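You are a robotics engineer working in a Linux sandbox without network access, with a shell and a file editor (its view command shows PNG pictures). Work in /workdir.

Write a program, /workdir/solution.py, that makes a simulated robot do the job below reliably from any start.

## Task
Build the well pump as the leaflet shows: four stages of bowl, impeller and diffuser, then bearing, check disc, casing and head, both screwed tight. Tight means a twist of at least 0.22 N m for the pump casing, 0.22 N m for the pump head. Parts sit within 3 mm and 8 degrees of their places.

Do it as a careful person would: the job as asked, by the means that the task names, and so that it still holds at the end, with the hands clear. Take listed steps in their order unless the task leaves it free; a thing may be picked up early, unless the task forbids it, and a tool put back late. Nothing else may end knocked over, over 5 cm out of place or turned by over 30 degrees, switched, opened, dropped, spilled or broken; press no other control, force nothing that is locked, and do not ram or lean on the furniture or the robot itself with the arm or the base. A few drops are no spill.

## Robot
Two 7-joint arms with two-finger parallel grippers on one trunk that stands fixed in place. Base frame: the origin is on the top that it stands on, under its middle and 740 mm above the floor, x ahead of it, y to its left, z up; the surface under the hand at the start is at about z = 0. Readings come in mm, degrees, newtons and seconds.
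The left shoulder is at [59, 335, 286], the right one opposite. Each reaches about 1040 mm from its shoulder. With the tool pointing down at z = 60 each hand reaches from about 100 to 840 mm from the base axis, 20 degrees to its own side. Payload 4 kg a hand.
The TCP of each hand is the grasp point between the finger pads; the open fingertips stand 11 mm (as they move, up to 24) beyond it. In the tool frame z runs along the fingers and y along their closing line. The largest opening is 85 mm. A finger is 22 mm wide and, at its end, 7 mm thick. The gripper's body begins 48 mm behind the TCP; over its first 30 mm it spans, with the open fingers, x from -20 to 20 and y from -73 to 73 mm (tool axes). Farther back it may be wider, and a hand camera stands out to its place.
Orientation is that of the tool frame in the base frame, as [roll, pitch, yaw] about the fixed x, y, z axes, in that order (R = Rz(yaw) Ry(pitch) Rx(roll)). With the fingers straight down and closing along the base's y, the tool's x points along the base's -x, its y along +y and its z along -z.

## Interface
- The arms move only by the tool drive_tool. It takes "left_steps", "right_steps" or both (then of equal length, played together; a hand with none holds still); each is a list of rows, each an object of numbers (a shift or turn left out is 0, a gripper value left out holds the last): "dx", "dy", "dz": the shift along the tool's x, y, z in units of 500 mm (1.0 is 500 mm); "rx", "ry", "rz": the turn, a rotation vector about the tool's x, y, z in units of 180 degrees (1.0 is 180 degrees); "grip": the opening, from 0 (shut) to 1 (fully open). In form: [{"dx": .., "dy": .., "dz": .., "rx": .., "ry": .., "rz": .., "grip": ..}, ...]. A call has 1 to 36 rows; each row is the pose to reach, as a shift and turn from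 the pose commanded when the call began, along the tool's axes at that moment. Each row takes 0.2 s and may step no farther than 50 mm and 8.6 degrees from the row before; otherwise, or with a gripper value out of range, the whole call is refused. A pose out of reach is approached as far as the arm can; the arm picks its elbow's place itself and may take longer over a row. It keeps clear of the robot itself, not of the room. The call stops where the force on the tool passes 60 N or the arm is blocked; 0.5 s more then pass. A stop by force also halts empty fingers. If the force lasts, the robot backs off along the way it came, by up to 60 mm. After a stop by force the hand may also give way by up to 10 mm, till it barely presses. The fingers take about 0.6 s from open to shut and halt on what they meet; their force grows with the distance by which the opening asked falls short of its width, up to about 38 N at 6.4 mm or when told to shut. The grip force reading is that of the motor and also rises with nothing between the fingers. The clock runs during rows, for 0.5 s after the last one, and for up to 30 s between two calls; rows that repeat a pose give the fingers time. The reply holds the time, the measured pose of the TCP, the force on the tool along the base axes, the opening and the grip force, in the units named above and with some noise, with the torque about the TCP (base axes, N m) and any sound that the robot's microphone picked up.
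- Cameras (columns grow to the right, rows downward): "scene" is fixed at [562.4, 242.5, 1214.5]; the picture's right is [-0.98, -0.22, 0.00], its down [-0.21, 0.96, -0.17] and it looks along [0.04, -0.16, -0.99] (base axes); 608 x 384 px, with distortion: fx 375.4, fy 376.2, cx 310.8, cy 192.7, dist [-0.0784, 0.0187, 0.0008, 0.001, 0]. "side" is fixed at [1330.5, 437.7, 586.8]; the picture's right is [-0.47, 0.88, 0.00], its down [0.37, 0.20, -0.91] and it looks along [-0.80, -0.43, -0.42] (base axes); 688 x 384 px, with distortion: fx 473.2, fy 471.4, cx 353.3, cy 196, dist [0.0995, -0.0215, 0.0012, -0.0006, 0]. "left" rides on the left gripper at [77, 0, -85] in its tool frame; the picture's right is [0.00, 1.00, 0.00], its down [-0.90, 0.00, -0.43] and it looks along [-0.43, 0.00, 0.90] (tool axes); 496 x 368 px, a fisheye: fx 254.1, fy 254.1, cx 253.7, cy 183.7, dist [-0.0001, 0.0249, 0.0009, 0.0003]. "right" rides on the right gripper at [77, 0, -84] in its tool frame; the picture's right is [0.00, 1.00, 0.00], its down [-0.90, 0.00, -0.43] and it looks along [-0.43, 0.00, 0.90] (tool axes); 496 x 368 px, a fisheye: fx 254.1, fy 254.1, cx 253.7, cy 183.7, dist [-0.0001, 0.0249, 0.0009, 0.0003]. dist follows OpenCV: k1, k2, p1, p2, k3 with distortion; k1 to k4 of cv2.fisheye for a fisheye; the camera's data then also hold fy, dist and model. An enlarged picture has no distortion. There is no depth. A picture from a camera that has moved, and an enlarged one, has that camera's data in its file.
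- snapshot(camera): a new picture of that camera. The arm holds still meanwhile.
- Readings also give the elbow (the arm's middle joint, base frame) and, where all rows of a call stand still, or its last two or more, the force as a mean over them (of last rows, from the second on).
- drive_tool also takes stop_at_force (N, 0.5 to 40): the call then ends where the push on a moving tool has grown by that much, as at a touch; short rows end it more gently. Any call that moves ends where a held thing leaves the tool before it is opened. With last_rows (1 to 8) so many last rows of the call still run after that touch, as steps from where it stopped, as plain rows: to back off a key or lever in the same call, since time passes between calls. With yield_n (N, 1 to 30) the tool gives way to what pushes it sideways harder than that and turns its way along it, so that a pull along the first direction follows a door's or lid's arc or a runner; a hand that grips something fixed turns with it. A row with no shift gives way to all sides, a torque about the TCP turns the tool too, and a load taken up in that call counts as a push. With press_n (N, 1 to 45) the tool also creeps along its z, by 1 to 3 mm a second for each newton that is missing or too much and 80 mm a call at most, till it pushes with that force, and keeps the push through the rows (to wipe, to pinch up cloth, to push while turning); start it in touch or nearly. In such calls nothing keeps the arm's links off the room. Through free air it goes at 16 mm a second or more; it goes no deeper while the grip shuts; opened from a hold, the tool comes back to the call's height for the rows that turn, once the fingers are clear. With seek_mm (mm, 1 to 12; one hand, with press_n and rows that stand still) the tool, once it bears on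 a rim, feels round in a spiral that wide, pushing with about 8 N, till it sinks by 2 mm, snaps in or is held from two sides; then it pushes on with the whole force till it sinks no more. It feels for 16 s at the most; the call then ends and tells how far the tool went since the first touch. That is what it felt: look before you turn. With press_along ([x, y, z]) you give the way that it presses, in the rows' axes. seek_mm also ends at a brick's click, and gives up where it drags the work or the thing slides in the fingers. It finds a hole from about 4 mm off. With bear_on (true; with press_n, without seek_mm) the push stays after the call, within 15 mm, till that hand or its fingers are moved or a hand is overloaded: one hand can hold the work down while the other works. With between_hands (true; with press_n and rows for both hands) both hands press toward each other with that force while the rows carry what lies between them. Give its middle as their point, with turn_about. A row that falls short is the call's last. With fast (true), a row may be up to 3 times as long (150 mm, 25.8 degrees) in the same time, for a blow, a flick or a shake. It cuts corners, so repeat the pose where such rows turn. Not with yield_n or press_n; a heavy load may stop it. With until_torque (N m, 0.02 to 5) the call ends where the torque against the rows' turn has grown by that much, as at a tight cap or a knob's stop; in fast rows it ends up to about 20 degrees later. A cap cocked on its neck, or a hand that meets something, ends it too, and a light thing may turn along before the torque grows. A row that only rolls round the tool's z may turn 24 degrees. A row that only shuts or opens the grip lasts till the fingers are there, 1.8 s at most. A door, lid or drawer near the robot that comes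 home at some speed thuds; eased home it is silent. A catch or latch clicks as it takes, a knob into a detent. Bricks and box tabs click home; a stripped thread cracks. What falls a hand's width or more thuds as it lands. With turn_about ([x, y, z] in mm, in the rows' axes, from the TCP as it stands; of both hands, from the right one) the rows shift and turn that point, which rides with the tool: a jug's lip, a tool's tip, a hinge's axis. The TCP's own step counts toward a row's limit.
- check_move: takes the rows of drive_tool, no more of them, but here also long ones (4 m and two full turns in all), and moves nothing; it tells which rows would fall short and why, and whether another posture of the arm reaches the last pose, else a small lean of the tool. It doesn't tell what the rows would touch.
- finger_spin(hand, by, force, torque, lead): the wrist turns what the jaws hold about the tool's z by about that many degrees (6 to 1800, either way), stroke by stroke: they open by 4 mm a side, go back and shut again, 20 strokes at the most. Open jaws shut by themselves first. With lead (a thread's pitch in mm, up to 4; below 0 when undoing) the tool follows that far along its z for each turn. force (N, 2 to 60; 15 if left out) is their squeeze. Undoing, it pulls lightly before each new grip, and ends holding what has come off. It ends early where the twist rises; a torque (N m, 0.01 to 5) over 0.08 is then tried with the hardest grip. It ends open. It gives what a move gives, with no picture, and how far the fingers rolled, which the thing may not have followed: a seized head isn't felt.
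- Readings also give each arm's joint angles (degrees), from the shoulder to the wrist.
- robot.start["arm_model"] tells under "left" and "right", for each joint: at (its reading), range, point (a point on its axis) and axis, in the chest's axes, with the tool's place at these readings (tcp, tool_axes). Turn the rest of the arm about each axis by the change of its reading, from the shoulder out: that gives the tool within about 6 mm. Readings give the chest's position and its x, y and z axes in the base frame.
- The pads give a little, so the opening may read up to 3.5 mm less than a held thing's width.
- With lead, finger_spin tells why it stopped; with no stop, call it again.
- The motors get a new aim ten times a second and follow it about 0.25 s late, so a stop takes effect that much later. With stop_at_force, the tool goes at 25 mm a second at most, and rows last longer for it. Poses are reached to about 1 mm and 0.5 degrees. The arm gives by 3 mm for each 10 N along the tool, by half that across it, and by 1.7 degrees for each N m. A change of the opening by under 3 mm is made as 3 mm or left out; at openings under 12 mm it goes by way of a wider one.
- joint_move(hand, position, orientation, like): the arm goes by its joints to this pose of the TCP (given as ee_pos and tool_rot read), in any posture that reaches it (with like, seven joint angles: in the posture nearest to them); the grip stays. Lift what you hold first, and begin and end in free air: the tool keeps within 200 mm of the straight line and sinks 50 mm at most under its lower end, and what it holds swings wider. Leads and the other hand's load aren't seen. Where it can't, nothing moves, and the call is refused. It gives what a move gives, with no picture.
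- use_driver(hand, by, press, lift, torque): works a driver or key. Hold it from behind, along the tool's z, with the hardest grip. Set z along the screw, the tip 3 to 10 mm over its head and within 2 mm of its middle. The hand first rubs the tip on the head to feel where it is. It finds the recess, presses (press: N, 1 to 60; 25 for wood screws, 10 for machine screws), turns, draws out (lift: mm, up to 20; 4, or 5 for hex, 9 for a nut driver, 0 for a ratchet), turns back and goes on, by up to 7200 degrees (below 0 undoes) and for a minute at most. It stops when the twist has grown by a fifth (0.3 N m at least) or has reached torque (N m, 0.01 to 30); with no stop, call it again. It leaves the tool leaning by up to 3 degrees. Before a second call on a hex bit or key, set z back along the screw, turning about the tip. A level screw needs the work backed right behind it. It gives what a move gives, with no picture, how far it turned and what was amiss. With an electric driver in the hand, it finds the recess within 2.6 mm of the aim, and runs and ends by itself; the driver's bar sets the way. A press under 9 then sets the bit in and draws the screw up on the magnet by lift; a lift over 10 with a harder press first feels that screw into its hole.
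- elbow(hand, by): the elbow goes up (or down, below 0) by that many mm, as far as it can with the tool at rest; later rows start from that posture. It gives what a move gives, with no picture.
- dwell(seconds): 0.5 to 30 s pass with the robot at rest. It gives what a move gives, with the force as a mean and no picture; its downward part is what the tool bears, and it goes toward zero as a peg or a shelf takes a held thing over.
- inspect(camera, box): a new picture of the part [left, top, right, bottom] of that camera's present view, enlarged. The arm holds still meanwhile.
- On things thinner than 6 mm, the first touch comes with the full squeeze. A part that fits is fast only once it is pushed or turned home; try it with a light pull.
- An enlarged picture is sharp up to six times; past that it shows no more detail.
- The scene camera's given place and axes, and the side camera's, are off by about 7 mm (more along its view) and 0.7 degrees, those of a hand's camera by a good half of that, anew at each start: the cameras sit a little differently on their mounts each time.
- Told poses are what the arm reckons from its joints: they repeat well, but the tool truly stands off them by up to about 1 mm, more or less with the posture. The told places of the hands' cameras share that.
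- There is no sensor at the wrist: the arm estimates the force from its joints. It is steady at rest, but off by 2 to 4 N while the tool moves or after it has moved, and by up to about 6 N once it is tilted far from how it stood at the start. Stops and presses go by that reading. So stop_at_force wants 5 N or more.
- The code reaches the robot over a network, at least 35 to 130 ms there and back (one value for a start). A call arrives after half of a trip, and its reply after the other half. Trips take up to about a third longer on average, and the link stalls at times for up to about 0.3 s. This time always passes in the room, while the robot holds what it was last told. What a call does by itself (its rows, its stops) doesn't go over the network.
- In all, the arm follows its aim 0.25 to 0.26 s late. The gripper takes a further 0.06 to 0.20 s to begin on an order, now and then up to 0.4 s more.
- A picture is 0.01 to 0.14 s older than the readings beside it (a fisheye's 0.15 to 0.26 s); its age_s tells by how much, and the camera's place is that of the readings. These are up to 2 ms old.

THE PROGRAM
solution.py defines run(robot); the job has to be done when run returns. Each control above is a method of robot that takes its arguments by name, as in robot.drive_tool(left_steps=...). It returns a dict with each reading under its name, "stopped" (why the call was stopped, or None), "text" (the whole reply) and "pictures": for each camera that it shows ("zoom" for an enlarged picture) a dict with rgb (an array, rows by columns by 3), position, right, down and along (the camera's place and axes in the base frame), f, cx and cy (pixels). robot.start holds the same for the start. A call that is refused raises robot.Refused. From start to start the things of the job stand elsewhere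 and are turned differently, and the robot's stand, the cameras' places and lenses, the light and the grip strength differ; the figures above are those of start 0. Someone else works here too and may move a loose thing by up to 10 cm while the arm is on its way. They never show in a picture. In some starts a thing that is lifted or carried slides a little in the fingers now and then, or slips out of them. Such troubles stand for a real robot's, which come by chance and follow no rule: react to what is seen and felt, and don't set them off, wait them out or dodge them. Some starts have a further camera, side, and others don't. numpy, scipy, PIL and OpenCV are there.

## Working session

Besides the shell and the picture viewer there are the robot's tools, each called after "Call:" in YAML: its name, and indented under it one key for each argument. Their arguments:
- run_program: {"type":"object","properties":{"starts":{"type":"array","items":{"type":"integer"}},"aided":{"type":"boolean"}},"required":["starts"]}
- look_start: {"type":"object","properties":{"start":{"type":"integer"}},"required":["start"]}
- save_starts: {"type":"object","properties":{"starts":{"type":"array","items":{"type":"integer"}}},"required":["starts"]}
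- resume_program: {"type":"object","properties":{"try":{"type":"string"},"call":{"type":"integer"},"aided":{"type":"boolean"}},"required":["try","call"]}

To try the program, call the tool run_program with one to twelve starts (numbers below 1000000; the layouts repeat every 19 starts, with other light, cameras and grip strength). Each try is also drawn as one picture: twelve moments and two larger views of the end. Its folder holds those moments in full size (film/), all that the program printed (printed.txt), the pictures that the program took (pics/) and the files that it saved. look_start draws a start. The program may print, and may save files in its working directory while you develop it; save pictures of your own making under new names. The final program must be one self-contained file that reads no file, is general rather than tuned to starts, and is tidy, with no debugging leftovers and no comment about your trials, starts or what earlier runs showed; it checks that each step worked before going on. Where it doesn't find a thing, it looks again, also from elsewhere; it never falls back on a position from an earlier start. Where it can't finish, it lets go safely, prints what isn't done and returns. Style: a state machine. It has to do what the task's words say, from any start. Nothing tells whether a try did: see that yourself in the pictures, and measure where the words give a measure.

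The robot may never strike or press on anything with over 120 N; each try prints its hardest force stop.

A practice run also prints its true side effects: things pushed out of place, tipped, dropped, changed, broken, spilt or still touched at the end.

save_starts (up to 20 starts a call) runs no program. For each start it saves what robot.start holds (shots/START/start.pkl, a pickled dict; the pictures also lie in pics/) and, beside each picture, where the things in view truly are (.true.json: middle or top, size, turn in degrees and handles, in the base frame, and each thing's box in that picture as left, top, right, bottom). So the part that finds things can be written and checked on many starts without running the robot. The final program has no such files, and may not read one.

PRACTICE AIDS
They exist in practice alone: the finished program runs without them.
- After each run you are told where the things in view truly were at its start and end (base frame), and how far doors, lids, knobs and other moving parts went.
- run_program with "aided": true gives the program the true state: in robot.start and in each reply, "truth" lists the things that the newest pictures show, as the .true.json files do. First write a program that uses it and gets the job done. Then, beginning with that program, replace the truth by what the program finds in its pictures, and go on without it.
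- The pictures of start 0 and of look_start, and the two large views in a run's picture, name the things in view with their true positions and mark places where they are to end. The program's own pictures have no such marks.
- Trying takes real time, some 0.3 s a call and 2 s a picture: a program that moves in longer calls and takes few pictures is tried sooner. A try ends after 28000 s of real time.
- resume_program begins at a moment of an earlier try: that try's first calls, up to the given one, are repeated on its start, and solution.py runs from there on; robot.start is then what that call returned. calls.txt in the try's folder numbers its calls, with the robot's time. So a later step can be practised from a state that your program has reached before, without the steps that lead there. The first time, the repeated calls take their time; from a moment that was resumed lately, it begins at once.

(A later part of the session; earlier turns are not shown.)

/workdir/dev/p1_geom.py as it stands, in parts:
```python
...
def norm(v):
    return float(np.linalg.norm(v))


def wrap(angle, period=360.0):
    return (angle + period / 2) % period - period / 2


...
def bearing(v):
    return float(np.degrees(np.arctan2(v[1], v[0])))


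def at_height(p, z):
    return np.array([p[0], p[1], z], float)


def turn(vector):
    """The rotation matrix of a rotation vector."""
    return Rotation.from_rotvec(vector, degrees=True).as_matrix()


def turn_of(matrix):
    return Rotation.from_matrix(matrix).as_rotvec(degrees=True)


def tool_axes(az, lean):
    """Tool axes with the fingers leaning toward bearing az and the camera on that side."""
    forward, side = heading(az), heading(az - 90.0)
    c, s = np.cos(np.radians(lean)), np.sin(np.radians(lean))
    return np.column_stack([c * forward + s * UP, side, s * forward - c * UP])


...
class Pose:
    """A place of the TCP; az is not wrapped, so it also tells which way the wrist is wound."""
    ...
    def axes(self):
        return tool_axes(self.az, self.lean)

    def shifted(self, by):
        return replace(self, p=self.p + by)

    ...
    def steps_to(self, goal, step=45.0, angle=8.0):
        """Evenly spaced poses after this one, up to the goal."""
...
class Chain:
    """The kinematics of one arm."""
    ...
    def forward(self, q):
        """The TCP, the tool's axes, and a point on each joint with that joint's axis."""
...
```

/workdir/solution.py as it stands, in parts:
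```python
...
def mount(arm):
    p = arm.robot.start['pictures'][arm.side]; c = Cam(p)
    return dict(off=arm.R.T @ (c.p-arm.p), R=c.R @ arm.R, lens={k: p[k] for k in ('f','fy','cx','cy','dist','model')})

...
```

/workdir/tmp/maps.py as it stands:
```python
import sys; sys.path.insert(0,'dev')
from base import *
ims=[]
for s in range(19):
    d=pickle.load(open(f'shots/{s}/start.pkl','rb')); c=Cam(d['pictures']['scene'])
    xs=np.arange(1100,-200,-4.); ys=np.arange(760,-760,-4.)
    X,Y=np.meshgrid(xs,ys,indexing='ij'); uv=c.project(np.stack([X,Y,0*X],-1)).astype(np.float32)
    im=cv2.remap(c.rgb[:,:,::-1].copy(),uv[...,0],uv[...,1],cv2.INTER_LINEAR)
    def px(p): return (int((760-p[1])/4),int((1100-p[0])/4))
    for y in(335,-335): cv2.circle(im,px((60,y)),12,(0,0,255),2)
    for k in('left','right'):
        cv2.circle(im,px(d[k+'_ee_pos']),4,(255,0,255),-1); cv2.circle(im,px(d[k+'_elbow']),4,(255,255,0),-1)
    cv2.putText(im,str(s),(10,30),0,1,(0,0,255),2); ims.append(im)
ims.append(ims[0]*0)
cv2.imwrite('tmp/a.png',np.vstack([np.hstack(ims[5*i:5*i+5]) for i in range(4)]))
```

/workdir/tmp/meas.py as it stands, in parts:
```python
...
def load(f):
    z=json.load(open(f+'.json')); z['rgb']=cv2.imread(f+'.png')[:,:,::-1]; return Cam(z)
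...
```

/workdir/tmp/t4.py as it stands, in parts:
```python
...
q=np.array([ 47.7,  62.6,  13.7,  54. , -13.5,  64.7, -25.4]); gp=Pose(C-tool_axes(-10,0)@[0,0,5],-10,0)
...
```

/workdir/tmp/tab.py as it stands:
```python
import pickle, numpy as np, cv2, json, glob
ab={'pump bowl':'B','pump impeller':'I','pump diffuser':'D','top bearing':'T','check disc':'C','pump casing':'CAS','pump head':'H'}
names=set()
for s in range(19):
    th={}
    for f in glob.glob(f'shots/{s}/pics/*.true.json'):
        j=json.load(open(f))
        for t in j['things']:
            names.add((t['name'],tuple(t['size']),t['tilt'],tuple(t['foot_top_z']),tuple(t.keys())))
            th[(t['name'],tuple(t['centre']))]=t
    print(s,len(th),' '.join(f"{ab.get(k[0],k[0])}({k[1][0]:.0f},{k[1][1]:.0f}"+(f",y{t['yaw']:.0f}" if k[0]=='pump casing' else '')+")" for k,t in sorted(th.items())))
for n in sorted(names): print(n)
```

```bash
cd /workdir && python3 tmp/maps.py && python3 tmp/tab.py | cut -c1-260 | head -19; python3 - <<'E'
import pickle,numpy as np
for s in range(19):
    d=pickle.load(open(f'shots/{s}/start.pkl','rb')); p=d['pictures']['scene']
    print(s,p['position'],p['along'],p['right'],p['rgb'].shape,p['f'],d['pictures']['left']['rgb'].shape,d['pictures']['left']['f'],d['left_ee_pos'],d['right_ee_pos'],d['right_elbow'],d['left_elbow'])
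E
```

```text
0 16 C(401,112) B(351,-31) B(521,182) B(632,184) B(828,-63) CAS(544,-113,y-10) D(358,-155) D(453,-207) D(712,-133) D(714,-23) H(117,-197) I(113,-33) I(334,186) I(438,-97) I(559,95) T(208,-49)
1 16 C(461,-43) B(201,-56) B(203,369) B(399,-151) B(494,-169) CAS(496,-292,y-1) D(297,230) D(350,71) D(426,202) D(469,347) H(418,-423) I(218,-268) I(234,-359) I(258,-131) I(349,-437) T(228,-439)
2 16 C(454,-378) B(135,175) B(154,-134) B(263,43) B(379,55) CAS(562,-201,y131) D(188,377) D(286,224) D(400,-140) D(452,230) H(372,-477) I(240,-173) I(270,-349) I(379,-261) I(414,-19) T(95,-237)
3 16 C(467,64) B(220,431) B(222,47) B(227,-49) B(252,141) CAS(633,-207,y158) D(389,260) D(441,407) D(510,285) D(525,161) H(294,-209) I(356,141) I(396,-211) I(420,-26) I(530,36) T(288,-320)
4 16 C(287,-272) B(221,427) B(247,119) B(396,-143) B(422,-31) CAS(174,-72,y-128) D(189,239) D(329,139) D(441,268) D(460,68) H(307,-413) I(164,58) I(316,-161) I(368,51) I(558,-180) T(138,-238)
5 16 C(482,-86) B(347,289) B(369,58) B(409,402) B(482,230) CAS(565,-193,y-159) D(112,-42) D(233,168) D(237,-42) D(484,65) H(176,-329) I(251,-140) I(302,-327) I(379,-176) I(576,-439) T(642,-302)
6 16 C(137,-222) B(60,120) B(226,64) B(315,-71) B(482,361) CAS(557,-162,y-128) D(219,387) D(315,161) D(409,263) D(551,180) H(489,-308) I(335,-302) I(399,-96) I(470,-103) I(505,50) T(231,-192)
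7 16 C(370,-113) B(250,188) B(449,-79) B(452,-2) B(490,273) CAS(472,-165,y10) D(92,123) D(201,347) D(354,339) D(474,170) H(456,-272) I(193,-32) I(214,-442) I(225,-121) I(560,-307) T(315,-177)
8 16 C(463,-231) B(187,271) B(223,185) B(401,308) B(430,429) CAS(642,-139,y-64) D(306,436) D(349,216) D(531,-17) D(538,206) H(369,-127) I(242,89) I(334,139) I(452,89) I(530,-241) T(128,-203)
9 16 C(209,-344) B(151,111) B(193,320) B(414,174) B(480,78) CAS(643,-165,y44) D(247,108) D(368,280) D(435,-29) D(459,277) H(431,-123) I(231,25) I(240,-61) I(306,-101) I(561,-12) T(512,-387)
10 16 C(308,-313) B(316,267) B(406,292) B(475,-8) B(494,175) CAS(412,-334,y-50) D(183,132) D(183,264) D(231,-86) D(447,98) H(373,-462) I(196,-365) I(292,151) I(338,-122) I(496,-177) T(590,-185)
11 16 C(387,-55) B(170,73) B(185,-96) B(336,154) B(375,30) CAS(505,-320,y30) D(75,199) D(293,251) D(415,188) D(466,295) H(451,-186) I(110,-100) I(278,-161) I(362,-123) I(395,-428) T(220,-396)
12 16 C(507,-72) B(265,385) B(318,200) B(462,382) B(469,162) CAS(452,37,y77) D(226,241) D(416,279) D(512,274) D(540,18) H(434,-166) I(236,58) I(284,-52) I(293,-142) I(333,-314) T(155,-275)
13 16 C(291,-148) B(243,355) B(265,208) B(390,99) B(491,-41) CAS(599,-231,y-112) D(299,91) D(369,251) D(480,155) D(509,39) H(434,-154) I(218,-113) I(224,51) I(236,-335) I(376,-402) T(459,-434)
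14 16 C(232,39) B(336,292) B(458,-75) B(471,212) B(644,-82) CAS(581,-306,y-31) D(174,180) D(385,95) D(494,32) D(495,323) H(194,-383) I(183,-110) I(272,-149) I(346,-210) I(522,-197) T(371,-309)
15 16 C(210,16) B(224,223) B(333,286) B(431,211) B(475,85) CAS(317,-11,y140) D(150,437) D(327,431) D(353,549) D(472,398) H(449,-126) I(164,136) I(373,-117) I(454,-34) I(630,81) T(175,-137)
16 16 C(405,-296) B(460,141) B(615,-51) B(860,-160) B(945,-33) CAS(281,-96,y7) D(611,179) D(716,39) D(720,-141) D(811,159) H(84,192) I(259,140) I(470,-189) I(510,-107) I(595,48) T(360,236)
17 16 C(381,136) B(415,-130) B(602,66) B(684,204) B(890,-107) CAS(182,-191,y85) D(637,-113) D(657,-9) D(790,-187) D(796,13) H(192,145) I(56,87) I(131,-68) I(289,-79) I(329,-250) T(458,121)
18 16 C(518,-256) B(126,215) B(146,71) B(375,391) B(532,90) CAS(223,-349,y120) D(211,-42) D(424,119) D(501,243) D(506,-2) H(442,-460) I(167,-154) I(196,-476) I(326,-235) I(461,-189) T(467,-324)
0 [ 562.4  242.5 1214.5] [ 0.0359 -0.1614 -0.9862] [-0.9761 -0.2174  0.    ] (384, 608, 3) 375.4 (368, 496, 3) 254.1 [431.8, 158.9, 333.8] [409.4, -209.1, 391.4] [160.2, -399.9, 688.7] [186.0, 350.2, 687.0]
1 [ -27.2  -51.2 1142.2] [ 0.2811  0.0174 -0.9595] [ 0.0618 -0.9981  0.    ] (384, 608, 3) 447.2 (368, 496, 3) 254.1 [460.0, -10.4, 414.3] [426.5, -473.7, 387.6] [162.9, -300.9, 693.0] [236.1, 196.0, 644.0]
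2 [ -56.7 -104.8 1162.5] [ 0.2545  0.0435 -0.9661] [ 0.1687 -0.9857  0.    ] (384, 608, 3) 354.5 (368, 496, 3) 254.1 [539.9, 59.9, 357.3] [296.3, -230.8, 417.6] [46.0, -419.1, 696.9] [281.0, 234.1, 630.9]
3 [ 610.7  145.3 1166. ] [-0.2912 -0.0607 -0.9547] [-0.2041  0.9789  0.    ] (384, 608, 3) 422.3 (368, 496, 3) 254.1 [336.9, 168.1, 458.2] [422.2, -183.0, 379.3] [174.0, -377.2, 687.9] [74.0, 330.1, 706.0]
4 [  29.4 -198.6 1146.7] [ 0.1423  0.2361 -0.9613] [ 0.8565 -0.5161  0.    ] (384, 608, 3) 356.7 (368, 496, 3) 254.1 [451.6, 86.1, 334.1] [404.5, -218.1, 369.9] [162.0, -418.2, 684.8] [212.0, 288.0, 676.1]
5 [ 638.3  -69.7 1193.7] [-0.2115  0.0487 -0.9762] [0.2245 0.9745 0.    ] (384, 608, 3) 463.4 (368, 496, 3) 254.1 [338.8, 161.8, 421.1] [357.6, -116.9, 450.6] [111.9, -303.9, 702.9] [75.0, 331.0, 705.8]
6 [ 460.1   25.9 1187.2] [-0.0929  0.0325 -0.9951] [0.33  0.944 0.   ] (384, 608, 3) 375.4 (368, 496, 3) 254.1 [419.8, 187.8, 361.4] [347.7, -144.1, 412.7] [94.9, -329.8, 705.0] [184.9, 398.1, 682.0]
7 [ -33.4  -40.2 1123. ] [ 0.3133 -0.0017 -0.9497] [-0.0054 -1.      0.    ] (384, 608, 3) 484.1 (368, 496, 3) 254.1 [361.1, 105.5, 360.1] [340.4, -160.9, 416.9] [75.9, -330.9, 706.1] [126.1, 312.1, 701.0]
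8 [ -88.6  -20.2 1145.6] [ 0.2967  0.0853 -0.9511] [ 0.2763 -0.9611  0.    ] (384, 608, 3) 346.9 (368, 496, 3) 254.1 [437.4, 449.1, 369.5] [458.9, -26.7, 406.9] [221.0, -224.9, 660.0] [202.0, 240.1, 672.0]
9 [-135.   220.5 1485.6] [ 0.2856 -0.0965 -0.9535] [-0.32   -0.9474  0.    ] (384, 608, 3) 484.1 (368, 496, 3) 254.1 [393.2, 238.3, 377.2] [354.2, -127.1, 379.3] [111.0, -326.1, 703.9] [94.9, 335.8, 705.0]
10 [ 612.6  -38.6 1205.9] [-0.2682  0.0481 -0.9622] [0.1767 0.9843 0.    ] (384, 608, 3) 443.1 (368, 496, 3) 254.1 [340.1, 159.9, 455.2] [341.0, -159.7, 406.7] [78.1, -331.9, 705.9] [79.8, 326.1, 706.1]
11 [  89.6 -138.3 1198.3] [ 0.1599  0.0385 -0.9864] [ 0.234  -0.9722  0.    ] (384, 608, 3) 391.4 (368, 496, 3) 254.1 [365.7, 87.7, 372.8] [354.2, -292.8, 410.0] [134.0, -510.0, 659.0] [135.8, 301.1, 698.9]
12 [  11.  -118.7 1118. ] [ 0.1946  0.1297 -0.9723] [ 0.5546 -0.8321  0.    ] (384, 608, 3) 308.2 (368, 496, 3) 254.1 [307.4, 216.7, 436.8] [456.2, -53.3, 399.0] [215.0, -250.7, 669.0] [35.7, 369.1, 704.0]
13 [-162.4  -37.  1465. ] [ 0.3448  0.0182 -0.9385] [ 0.0526 -0.9986  0.    ] (384, 608, 3) 484.1 (368, 496, 3) 254.1 [346.7, 146.0, 385.5] [433.8, -152.3, 360.8] [177.0, -333.0, 689.9] [93.9, 332.0, 705.1]
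14 [6.7260e+02 1.2000e+00 1.4755e+03] [-0.2478 -0.0019 -0.9688] [-0.0077  1.      0.    ] (384, 608, 3) 484.1 (368, 496, 3) 254.1 [452.5, 80.8, 380.2] [333.3, -174.6, 405.6] [63.1, -334.0, 707.2] [211.8, 283.9, 675.1]
15 [ 175.1   24.9 1159.1] [ 0.092   0.0985 -0.9909] [ 0.7307 -0.6827  0.    ] (384, 608, 3) 307.6 (368, 496, 3) 254.1 [338.0, 311.0, 408.0] [455.8, -66.7, 376.6] [210.0, -263.0, 673.1] [86.0, 492.1, 673.1]
16 [ 526.1  283.7 1183.9] [ 0.0162 -0.1482 -0.9888] [-0.9941 -0.1089  0.    ] (384, 608, 3) 362.0 (368, 496, 3) 254.1 [335.5, 170.0, 443.0] [357.0, -119.5, 396.1] [116.1, -321.1, 702.9] [71.1, 331.0, 706.0]
17 [ 452.4  445.4 1513.1] [ 0.0532 -0.2917 -0.955 ] [-0.9838 -0.1794  0.    ] (384, 608, 3) 484.1 (368, 496, 3) 254.1 [326.7, 187.0, 461.6] [357.3, -116.9, 438.4] [111.2, -306.1, 702.9] [57.9, 337.1, 707.0]
18 [-140.2  -36.9 1148.6] [ 0.4337  0.0289 -0.9006] [ 0.0664 -0.9978  0.    ] (384, 608, 3) 484.1 (368, 496, 3) 254.1 [355.3, 122.9, 410.6] [346.6, -146.1, 407.2] [92.0, -330.9, 705.0] [107.2, 314.0, 703.9]
```

View /workdir/tmp/a.png

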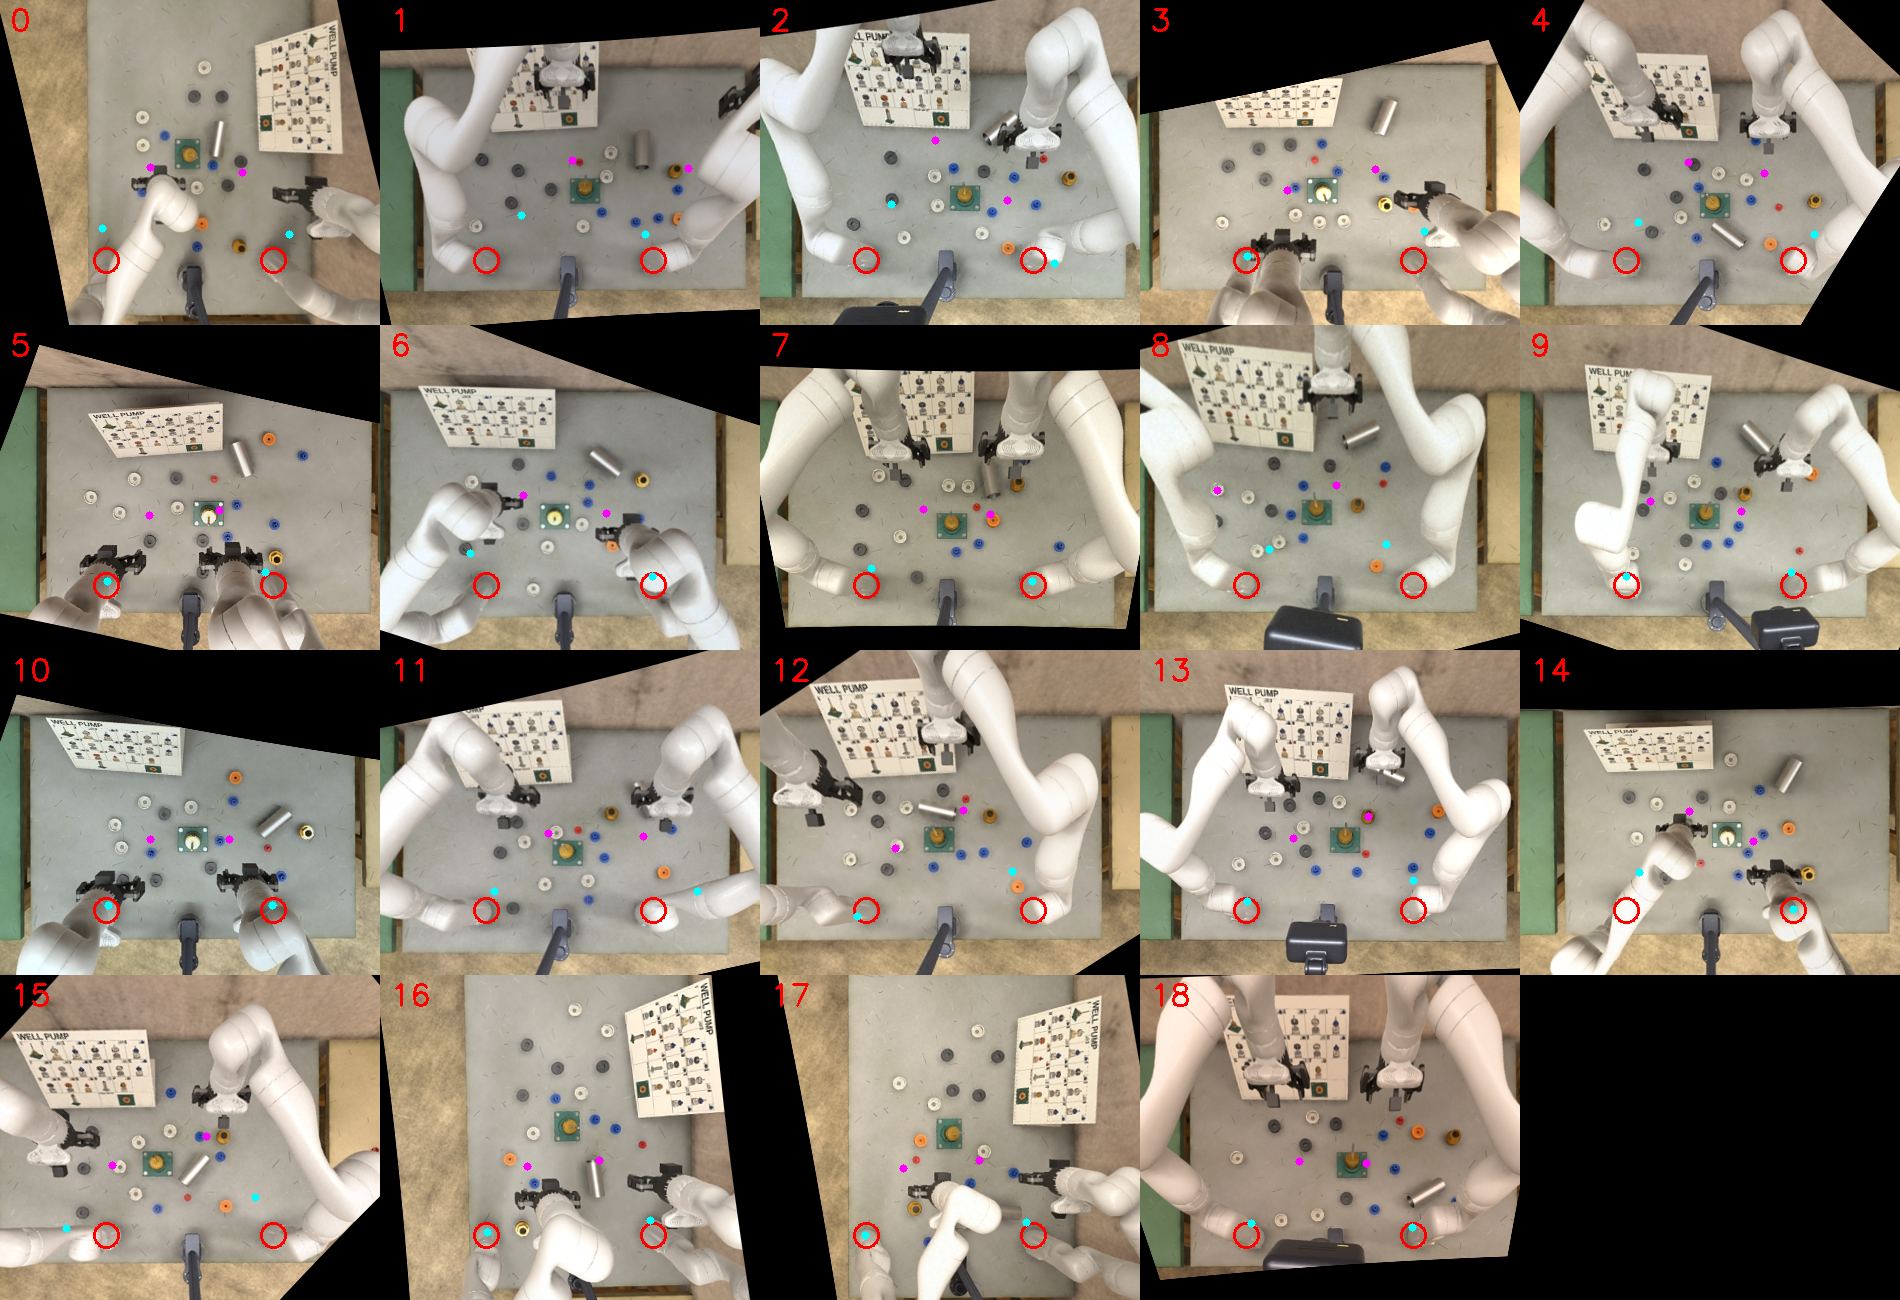

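```bash
cd /workdir && python3 - <<'E'
import pickle,numpy as np
d=pickle.load(open('shots/0/start.pkl','rb'))
for s in('left','right'):
    m=d['arm_model'][s]
    for k in m: print(s,k,np.round(np.array(m[k],float),2).tolist() if k!='note' else m[k])
for s in range(19):
    d=pickle.load(open(f'shots/{s}/start.pkl','rb')); print(s,d['left_joint angles'],d['right_joint angles'],d['left_tool_rot'],d['chest position'])
E
```

```text
left at [-5.83, 18.24, -42.2, 84.69, 12.26, 81.82, 143.25]
left range [[-175.0, 175.0], [-126.0, 126.0], [-175.0, 175.0], [2.0, 145.0], [-175.0, 175.0], [-117.0, 117.0], [-175.0, 175.0]]
left point [[60.0, 330.0, -128.3], [59.5, 335.3, 0.0], [124.3, 348.4, 199.8], [186.3, 350.0, 401.0], [348.1, 221.6, 372.5], [432.1, 158.8, 357.4], [431.9, 158.7, 190.0]]
left axis [[0.0, 0.0, -1.0], [-0.1, 0.99, 0.0], [0.31, 0.03, 0.95], [0.56, 0.8, -0.21], [0.79, -0.59, -0.14], [0.6, 0.8, -0.0], [-0.0, 0.0, -1.0]]
left slides [0.0, 0.0, 0.0, 0.0, 0.0, 0.0, 0.0]
left tcp [431.8, 158.8, 47.9]
left tool_axes [[-1.0, -0.0, 0.0], [-0.0, 1.0, 0.0], [-0.0, 0.0, -1.0]]
right at [-30.32, 17.63, -68.27, 81.29, 16.52, 92.0, 143.66]
right range [[-175.0, 175.0], [-126.0, 126.0], [-175.0, 175.0], [2.0, 145.0], [-175.0, 175.0], [-117.0, 117.0], [-175.0, 175.0]]
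right point [[60.0, -330.0, -128.3], [57.3, -334.6, 0.0], [109.1, -372.3, 200.5], [160.4, -399.6, 402.8], [324.3, -271.0, 411.6], [409.4, -208.0, 415.1], [409.4, -208.4, 247.7]]
right axis [[0.0, 0.0, 1.0], [0.5, 0.86, 0.0], [-0.26, 0.15, -0.95], [-0.58, 0.77, 0.28], [-0.8, -0.59, -0.03], [-0.59, 0.8, -0.0], [-0.0, 0.0, 1.0]]
right slides [0.0, 0.0, 0.0, 0.0, 0.0, 0.0, 0.0]
right tcp [409.5, -208.9, 105.6]
right tool_axes [[-1.0, -0.0, -0.0], [-0.0, 1.0, -0.0], [0.0, -0.0, -1.0]]
0 [-5.8, 18.2, -42.2, 84.7, 12.3, 81.8, 143.2] [-30.3, 17.6, -68.3, 81.3, 16.5, 92.0, 143.7] [-180.0, 0.0, -179.9] [-0.0, 0.2, 285.8]
1 [38.7, 31.8, -3.7, 43.5, 2.0, 104.7, 138.6] [20.0, 14.0, 55.5, 80.9, -11.5, 91.0, -145.6] [180.0, 0.0, -180.0] [0.1, 0.0, 285.8]
2 [24.8, 35.0, -10.3, 49.0, 5.9, 96.4, 147.4] [76.7, -12.9, 41.0, 94.4, 8.4, 95.3, 144.4] [180.0, 0.0, 180.0] [0.0, -0.1, 285.8]
3 [23.6, 1.9, -6.8, 76.8, 0.3, 101.3, 149.6] [-18.4, 17.7, -56.5, 80.2, 14.7, 89.7, 143.1] [-180.0, 0.0, -180.0] [-0.1, -0.1, 285.8]
4 [17.7, 22.4, -21.8, 75.2, 8.2, 83.9, 141.1] [-36.6, 19.4, -75.2, 86.3, 18.7, 88.6, 141.8] [180.0, 0.0, -180.0] [-0.1, 0.2, 286.0]
5 [18.1, 2.1, -13.4, 83.5, 0.5, 94.5, 148.6] [31.5, 8.0, -4.9, 71.6, 0.7, 100.6, 143.8] [180.0, 0.0, -180.0] [-0.1, 0.1, 285.9]
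6 [-24.7, 20.6, -66.1, 83.8, 18.8, 87.6, 139.2] [9.7, 5.1, -25.7, 82.3, 2.3, 93.2, 144.8] [-180.0, 0.1, -179.9] [0.0, -0.0, 285.7]
7 [20.4, 9.6, -19.5, 86.8, 3.2, 84.1, 140.0] [16.9, 2.2, -14.7, 84.2, 0.6, 93.5, 148.5] [180.0, 0.0, -179.9] [-0.1, -0.0, 285.8]
8 [36.0, 22.7, 80.3, 84.0, -22.3, 91.7, -137.1] [34.7, 27.3, -4.8, 52.5, 2.2, 100.3, 141.4] [179.9, 0.0, 179.9] [0.0, -0.3, 285.9]
9 [-0.7, 5.1, -17.6, 88.5, 1.5, 86.6, 163.0] [11.8, 7.3, -26.3, 86.2, 3.3, 87.2, 142.0] [180.0, 0.0, -180.0] [-0.0, -0.1, 285.7]
10 [26.2, 2.7, -5.1, 76.6, 0.2, 100.7, 148.8] [13.6, 2.6, -18.4, 85.7, 0.8, 91.8, 148.0] [-179.9, 0.0, 180.0] [0.1, -0.0, 285.7]
11 [24.7, 11.4, -17.1, 82.2, 3.3, 86.9, 138.3] [109.7, -28.3, 64.2, 91.5, 25.7, 100.5, 137.1] [-180.0, 0.0, -180.0] [-0.1, -0.0, 285.7]
12 [51.1, -6.6, 22.8, 88.4, 2.5, 97.7, 151.9] [28.9, 24.6, -10.7, 58.6, 4.5, 97.2, 142.0] [-180.0, 0.0, 180.0] [-0.1, 0.1, 285.6]
13 [6.9, 5.0, -28.3, 87.5, 2.4, 88.1, 144.8] [1.6, 16.6, -32.9, 79.8, 9.0, 86.2, 146.1] [180.0, 0.0, -179.9] [-0.1, -0.0, 285.9]
14 [19.0, 22.6, -21.8, 66.4, 8.2, 92.4, 141.0] [26.4, 0.2, -3.2, 88.3, 0.2, 91.7, 150.6] [-180.0, 0.0, 180.0] [0.2, 0.1, 285.9]
15 [96.0, -23.7, 60.8, 93.9, 20.7, 97.8, 145.3] [25.8, 23.2, -12.7, 65.1, 4.9, 92.2, 142.4] [-180.0, -0.1, -179.9] [-0.1, 0.0, 285.7]
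16 [23.3, 1.4, -6.9, 80.2, 0.2, 98.6, 149.8] [15.2, 8.0, -23.7, 82.2, 3.2, 90.4, 141.3] [179.9, -0.1, -180.0] [-0.1, 0.1, 286.0]
17 [27.3, -0.7, -0.7, 78.8, 0.0, 101.8, 152.0] [30.5, 7.7, -5.9, 74.2, 0.8, 98.2, 143.8] [-180.0, 0.0, 180.0] [-0.0, 0.0, 285.7]
18 [24.8, 6.9, -11.8, 80.3, 1.4, 93.0, 143.5] [9.2, 4.7, -25.7, 83.8, 2.0, 92.0, 145.3] [180.0, 0.0, 180.0] [-0.0, 0.1, 285.9]
```

```bash
cd /workdir && cat > dev/p2_view.py <<'E'
# ---------------------------------------------------------------- pictures

@dataclass(frozen=True)
class View:
    """A picture with the place, the axes (right, down, along) and the lens of its camera."""
    rgb: np.ndarray
    p: np.ndarray
    axes: np.ndarray
    focal: np.ndarray
    middle: np.ndarray
    model: str
    dist: list

    @classmethod
    def of(cls, picture):
        u, _, vt = np.linalg.svd(np.array([picture[k] for k in ("right", "down", "along")], float))
        return cls(np.asarray(picture["rgb"], np.float32), np.array(picture["position"], float), u @ vt,
                   np.array([picture["f"], picture.get("fy", picture["f"])]),
                   np.array([picture["cx"], picture["cy"]]), picture.get("model"), picture.get("dist"))

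    @property
    def size(self):
        return np.array(self.rgb.shape[1::-1])

    def corrected(self, mount):
        """The view from where the camera really sits; mount is its shift and turn in its own axes."""
        return replace(self, p=self.p + self.axes.T @ mount[:3], axes=turn(mount[3:]) @ self.axes)

    def project(self, points):
        v = (points - self.p) @ self.axes.T
        if self.model == "fisheye":
            r = np.maximum(np.hypot(v[..., 0], v[..., 1]), 1e-9)
            t = np.arctan2(r, v[..., 2])
            xy = v[..., :2] * (t / r * np.polyval([*self.dist[3::-1], 1.0], t * t))[..., None]
        else:
            xy = v[..., :2] / np.maximum(v[..., 2:], 1e-3)
            if self.model:
                k1, k2, _, _, k3 = self.dist
                xy = xy * np.polyval([k3, k2, k1, 1.0], np.minimum((xy * xy).sum(-1, keepdims=True), 2.0))
        return xy * self.focal + self.middle

    def sample(self, points):
        """The colours at a grid of points, and which of the points the picture shows."""
        pixels = self.project(points).astype(np.float32)
        shown = ((pixels >= 1) & (pixels <= self.size - 2)).all(-1)
        return cv2.remap(self.rgb, np.clip(pixels, -9, 9999), None, cv2.INTER_LINEAR), shown

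    def box_round(self, point, radius):
        """The square of the picture that holds a ball round the point."""
        half = min(max(radius / norm(point - self.p) * self.focal[0], 31), self.size[1] / 2 - 1)
        middle = np.clip(self.project(point), half, self.size - 1 - half)
        return [int(v) for v in (*(middle - half), *(middle + half))]

E
cat > dev/p3_arm.py <<'E'
# ---------------------------------------------------------------- the arms

class Trouble(Exception):
    """A step did not go as intended; the job takes stock and goes on."""


class Arm:
    """One arm with its camera.  pose is what it was told; p, axes and q are what it reports."""

    def __init__(self, robot, side):
        self.robot, self.side, self.chain = robot, side, Chain(robot.start, side)
        self.read(robot.start)
        self.adopt()
        camera = View.of(robot.start["pictures"][side])
        self.camera = replace(camera, p=self.axes.T @ (camera.p - self.p), axes=camera.axes @ self.axes)
        self.mount = np.zeros(6)
        self.pump = None

    def read(self, reply):
        self.p = np.array(reply[self.side + "_ee_pos"], float)
        self.axes = Rotation.from_euler("xyz", reply[self.side + "_tool_rot"], degrees=True).as_matrix()
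        self.q = np.array(reply[self.side + "_joint angles"], float)
        self.force = np.array(reply[self.side + "_ft_force"], float)
        self.gap = reply[self.side + "_finger_gap"]
        return reply

    def adopt(self):
        """Takes the reported pose as the one that was told."""
        self.pose = self.pose_of(self.p, self.axes)

    def pose_of(self, p, axes):
        radial = self.radial(p)
        return Pose(p, radial + wrap(bearing(axes[:, 1]) + 90 - radial),
                    float(np.degrees(np.arctan2(axes[2, 0], -axes[2, 2]))))

    def radial(self, p):
        return bearing(p - self.chain.shoulder)

    def send(self, origin, axes, poses, gap=None, **options):
        """One call of rows that lead from the given frame to the poses."""
        rows = []
        for pose in poses:
            numbers = [*(axes.T @ (pose.p - origin) / 500), *(turn_of(axes.T @ pose.axes) / 180)]
            row = dict(zip(("dx", "dy", "dz", "rx", "ry", "rz"), map(float, numbers)))
            rows.append(row if gap is None else dict(row, grip=float(min(gap / 85, 1))))
        return self.read(self.robot.drive_tool(**{self.side + "_steps": rows}, **options))["stopped"]

    def move(self, *goals, step=45.0, gap=None, rest=1):
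        """Goes through the goals on straight lines, with a short rest at each."""
        poses, last = [], self.pose
        for goal in goals:
            poses += last.steps_to(goal, step) + [goal]
            last = goal
        poses += [last] * (rest - 1)
        for first in range(0, len(poses), 36):
            rows = poses[first:first + 36]
            stopped = self.send(self.pose.p, self.pose.axes, rows, gap)
            self.pose = rows[-1]
            if stopped or norm(self.p - self.pose.p) > 15 or norm(turn_of(self.axes.T @ self.pose.axes)) > 4:
                self.adopt()
                raise Trouble(stopped or f"the {self.side} hand fell short")

    def settle(self, tolerance=0.4):
        """Trims away what is left between the reported pose and the one that was told."""
        for _ in range(3):
            shift, swing = self.pose.p - self.p, turn_of(self.pose.axes @ self.axes.T)
            if norm(shift) < tolerance and norm(swing) < tolerance:
                return
            self.send(self.pose.p - 0.7 * shift, turn(-0.7 * swing) @ self.pose.axes, [self.pose])

    def feel(self, shift, force, step):
        """Goes by the shift until the push has grown by the force; tells whether it met something."""
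        start, goal = self.pose, self.pose.shifted(shift)
        poses = start.steps_to(goal, step)
        for first in range(0, len(poses), 36):
            rows = poses[first:first + 36]
            stopped = self.send(self.pose.p, self.pose.axes, rows, stop_at_force=force)
            if stopped and "as was asked" not in stopped:
                self.adopt()
                raise Trouble(stopped)
            if stopped:
                self.pose = start.shifted(shift * ((self.p - start.p) @ shift) / (shift @ shift))
                return True
            self.pose = rows[-1]
        return False

    def grip(self, gap):
        self.send(self.pose.p, self.pose.axes, [self.pose], gap)

    def take_posture(self, q):
        tcp, tool, _, _ = self.chain.forward(q)
        self.read(self.robot.joint_move(hand=self.side, position=tcp.tolist(), like=q.tolist(),
                                        orientation=Rotation.from_matrix(tool).as_euler("xyz", degrees=True).tolist()))
        self.adopt()

    def over(self, point, height, az, lean):
        """The pose that puts the camera at this height straight above the point."""
        return Pose(at_height(point, height) - tool_axes(az, lean) @ self.camera.corrected(self.mount).p, az, lean)

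    def look(self, point=None, radius=None):
        """A picture from the hand's camera; enlarged round the point if one is given."""
        if point is None:
            picture = self.robot.snapshot(camera=self.side)["pictures"][self.side]
        else:
            now = replace(self.camera, p=self.p + self.axes @ self.camera.p, axes=self.camera.axes @ self.axes.T)
            box = now.corrected(self.mount).box_round(point, radius)
            picture = self.robot.inspect(camera=self.side, box=box)["pictures"]["zoom"]
        return View.of(picture).corrected(self.mount)

E
cat > dev/d1.py <<'E'
PARKED=np.array([0,-30,0,122,0,63,0.])
def run(robot):
    np.set_printoptions(precision=1,suppress=True,linewidth=200)
    arms=[Arm(robot,s) for s in('left','right')]
    for a in arms:
        try: a.take_posture(PARKED)
        except robot.Refused as e: print('refused',e)
        print(a.side,a.q,a.p,a.pose.az,a.pose.lean)
    v=View.of(robot.snapshot(camera='scene')['pictures']['scene'])
    for x in (80,420,760):
        for y in (-330,330):
            c=np.array([[x+a*230,y+b*340,0] for a in(-1,1) for b in(-1,1)],float); px=v.project(c)
            lo=np.clip(px.min(0),0,v.size-1); hi=np.clip(px.max(0),0,v.size-1)
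            if (hi-lo).min()>20: robot.inspect(camera='scene',box=[int(t) for t in(*lo,*hi)])
    for a in arms: a.look()
E
cat > tmp/mk.py <<'E'
import sys,glob
s=''.join(open(f).read().rstrip('\n')+'\n\n\n' for f in sys.argv[1:]).rstrip('\n')+'\n'
open('solution.py','w').write(s)
E
python3 tmp/mk.py dev/p1_geom.py dev/p2_view.py dev/p3_arm.py dev/d1.py && python3 -c "
from solution import *
import pickle
d=pickle.load(open('shots/0/start.pkl','rb'))
for s in('left','right'): print(Chain(d,s).forward(PARKED)[0],Chain(d,s).forward(PARKED)[2][[3,5]])"
```

```text
[294.63325576 328.78672947 358.74368198] [[-150.38310318  335.62927011  650.21131621]
 [ 163.80091532  329.01038258  639.23115749]]
[ 294.53948626 -328.37464839  358.68518651] [[-150.4004025  -335.17160065  650.19905703]
 [ 163.76289348 -328.57440766  639.19994115]]
```

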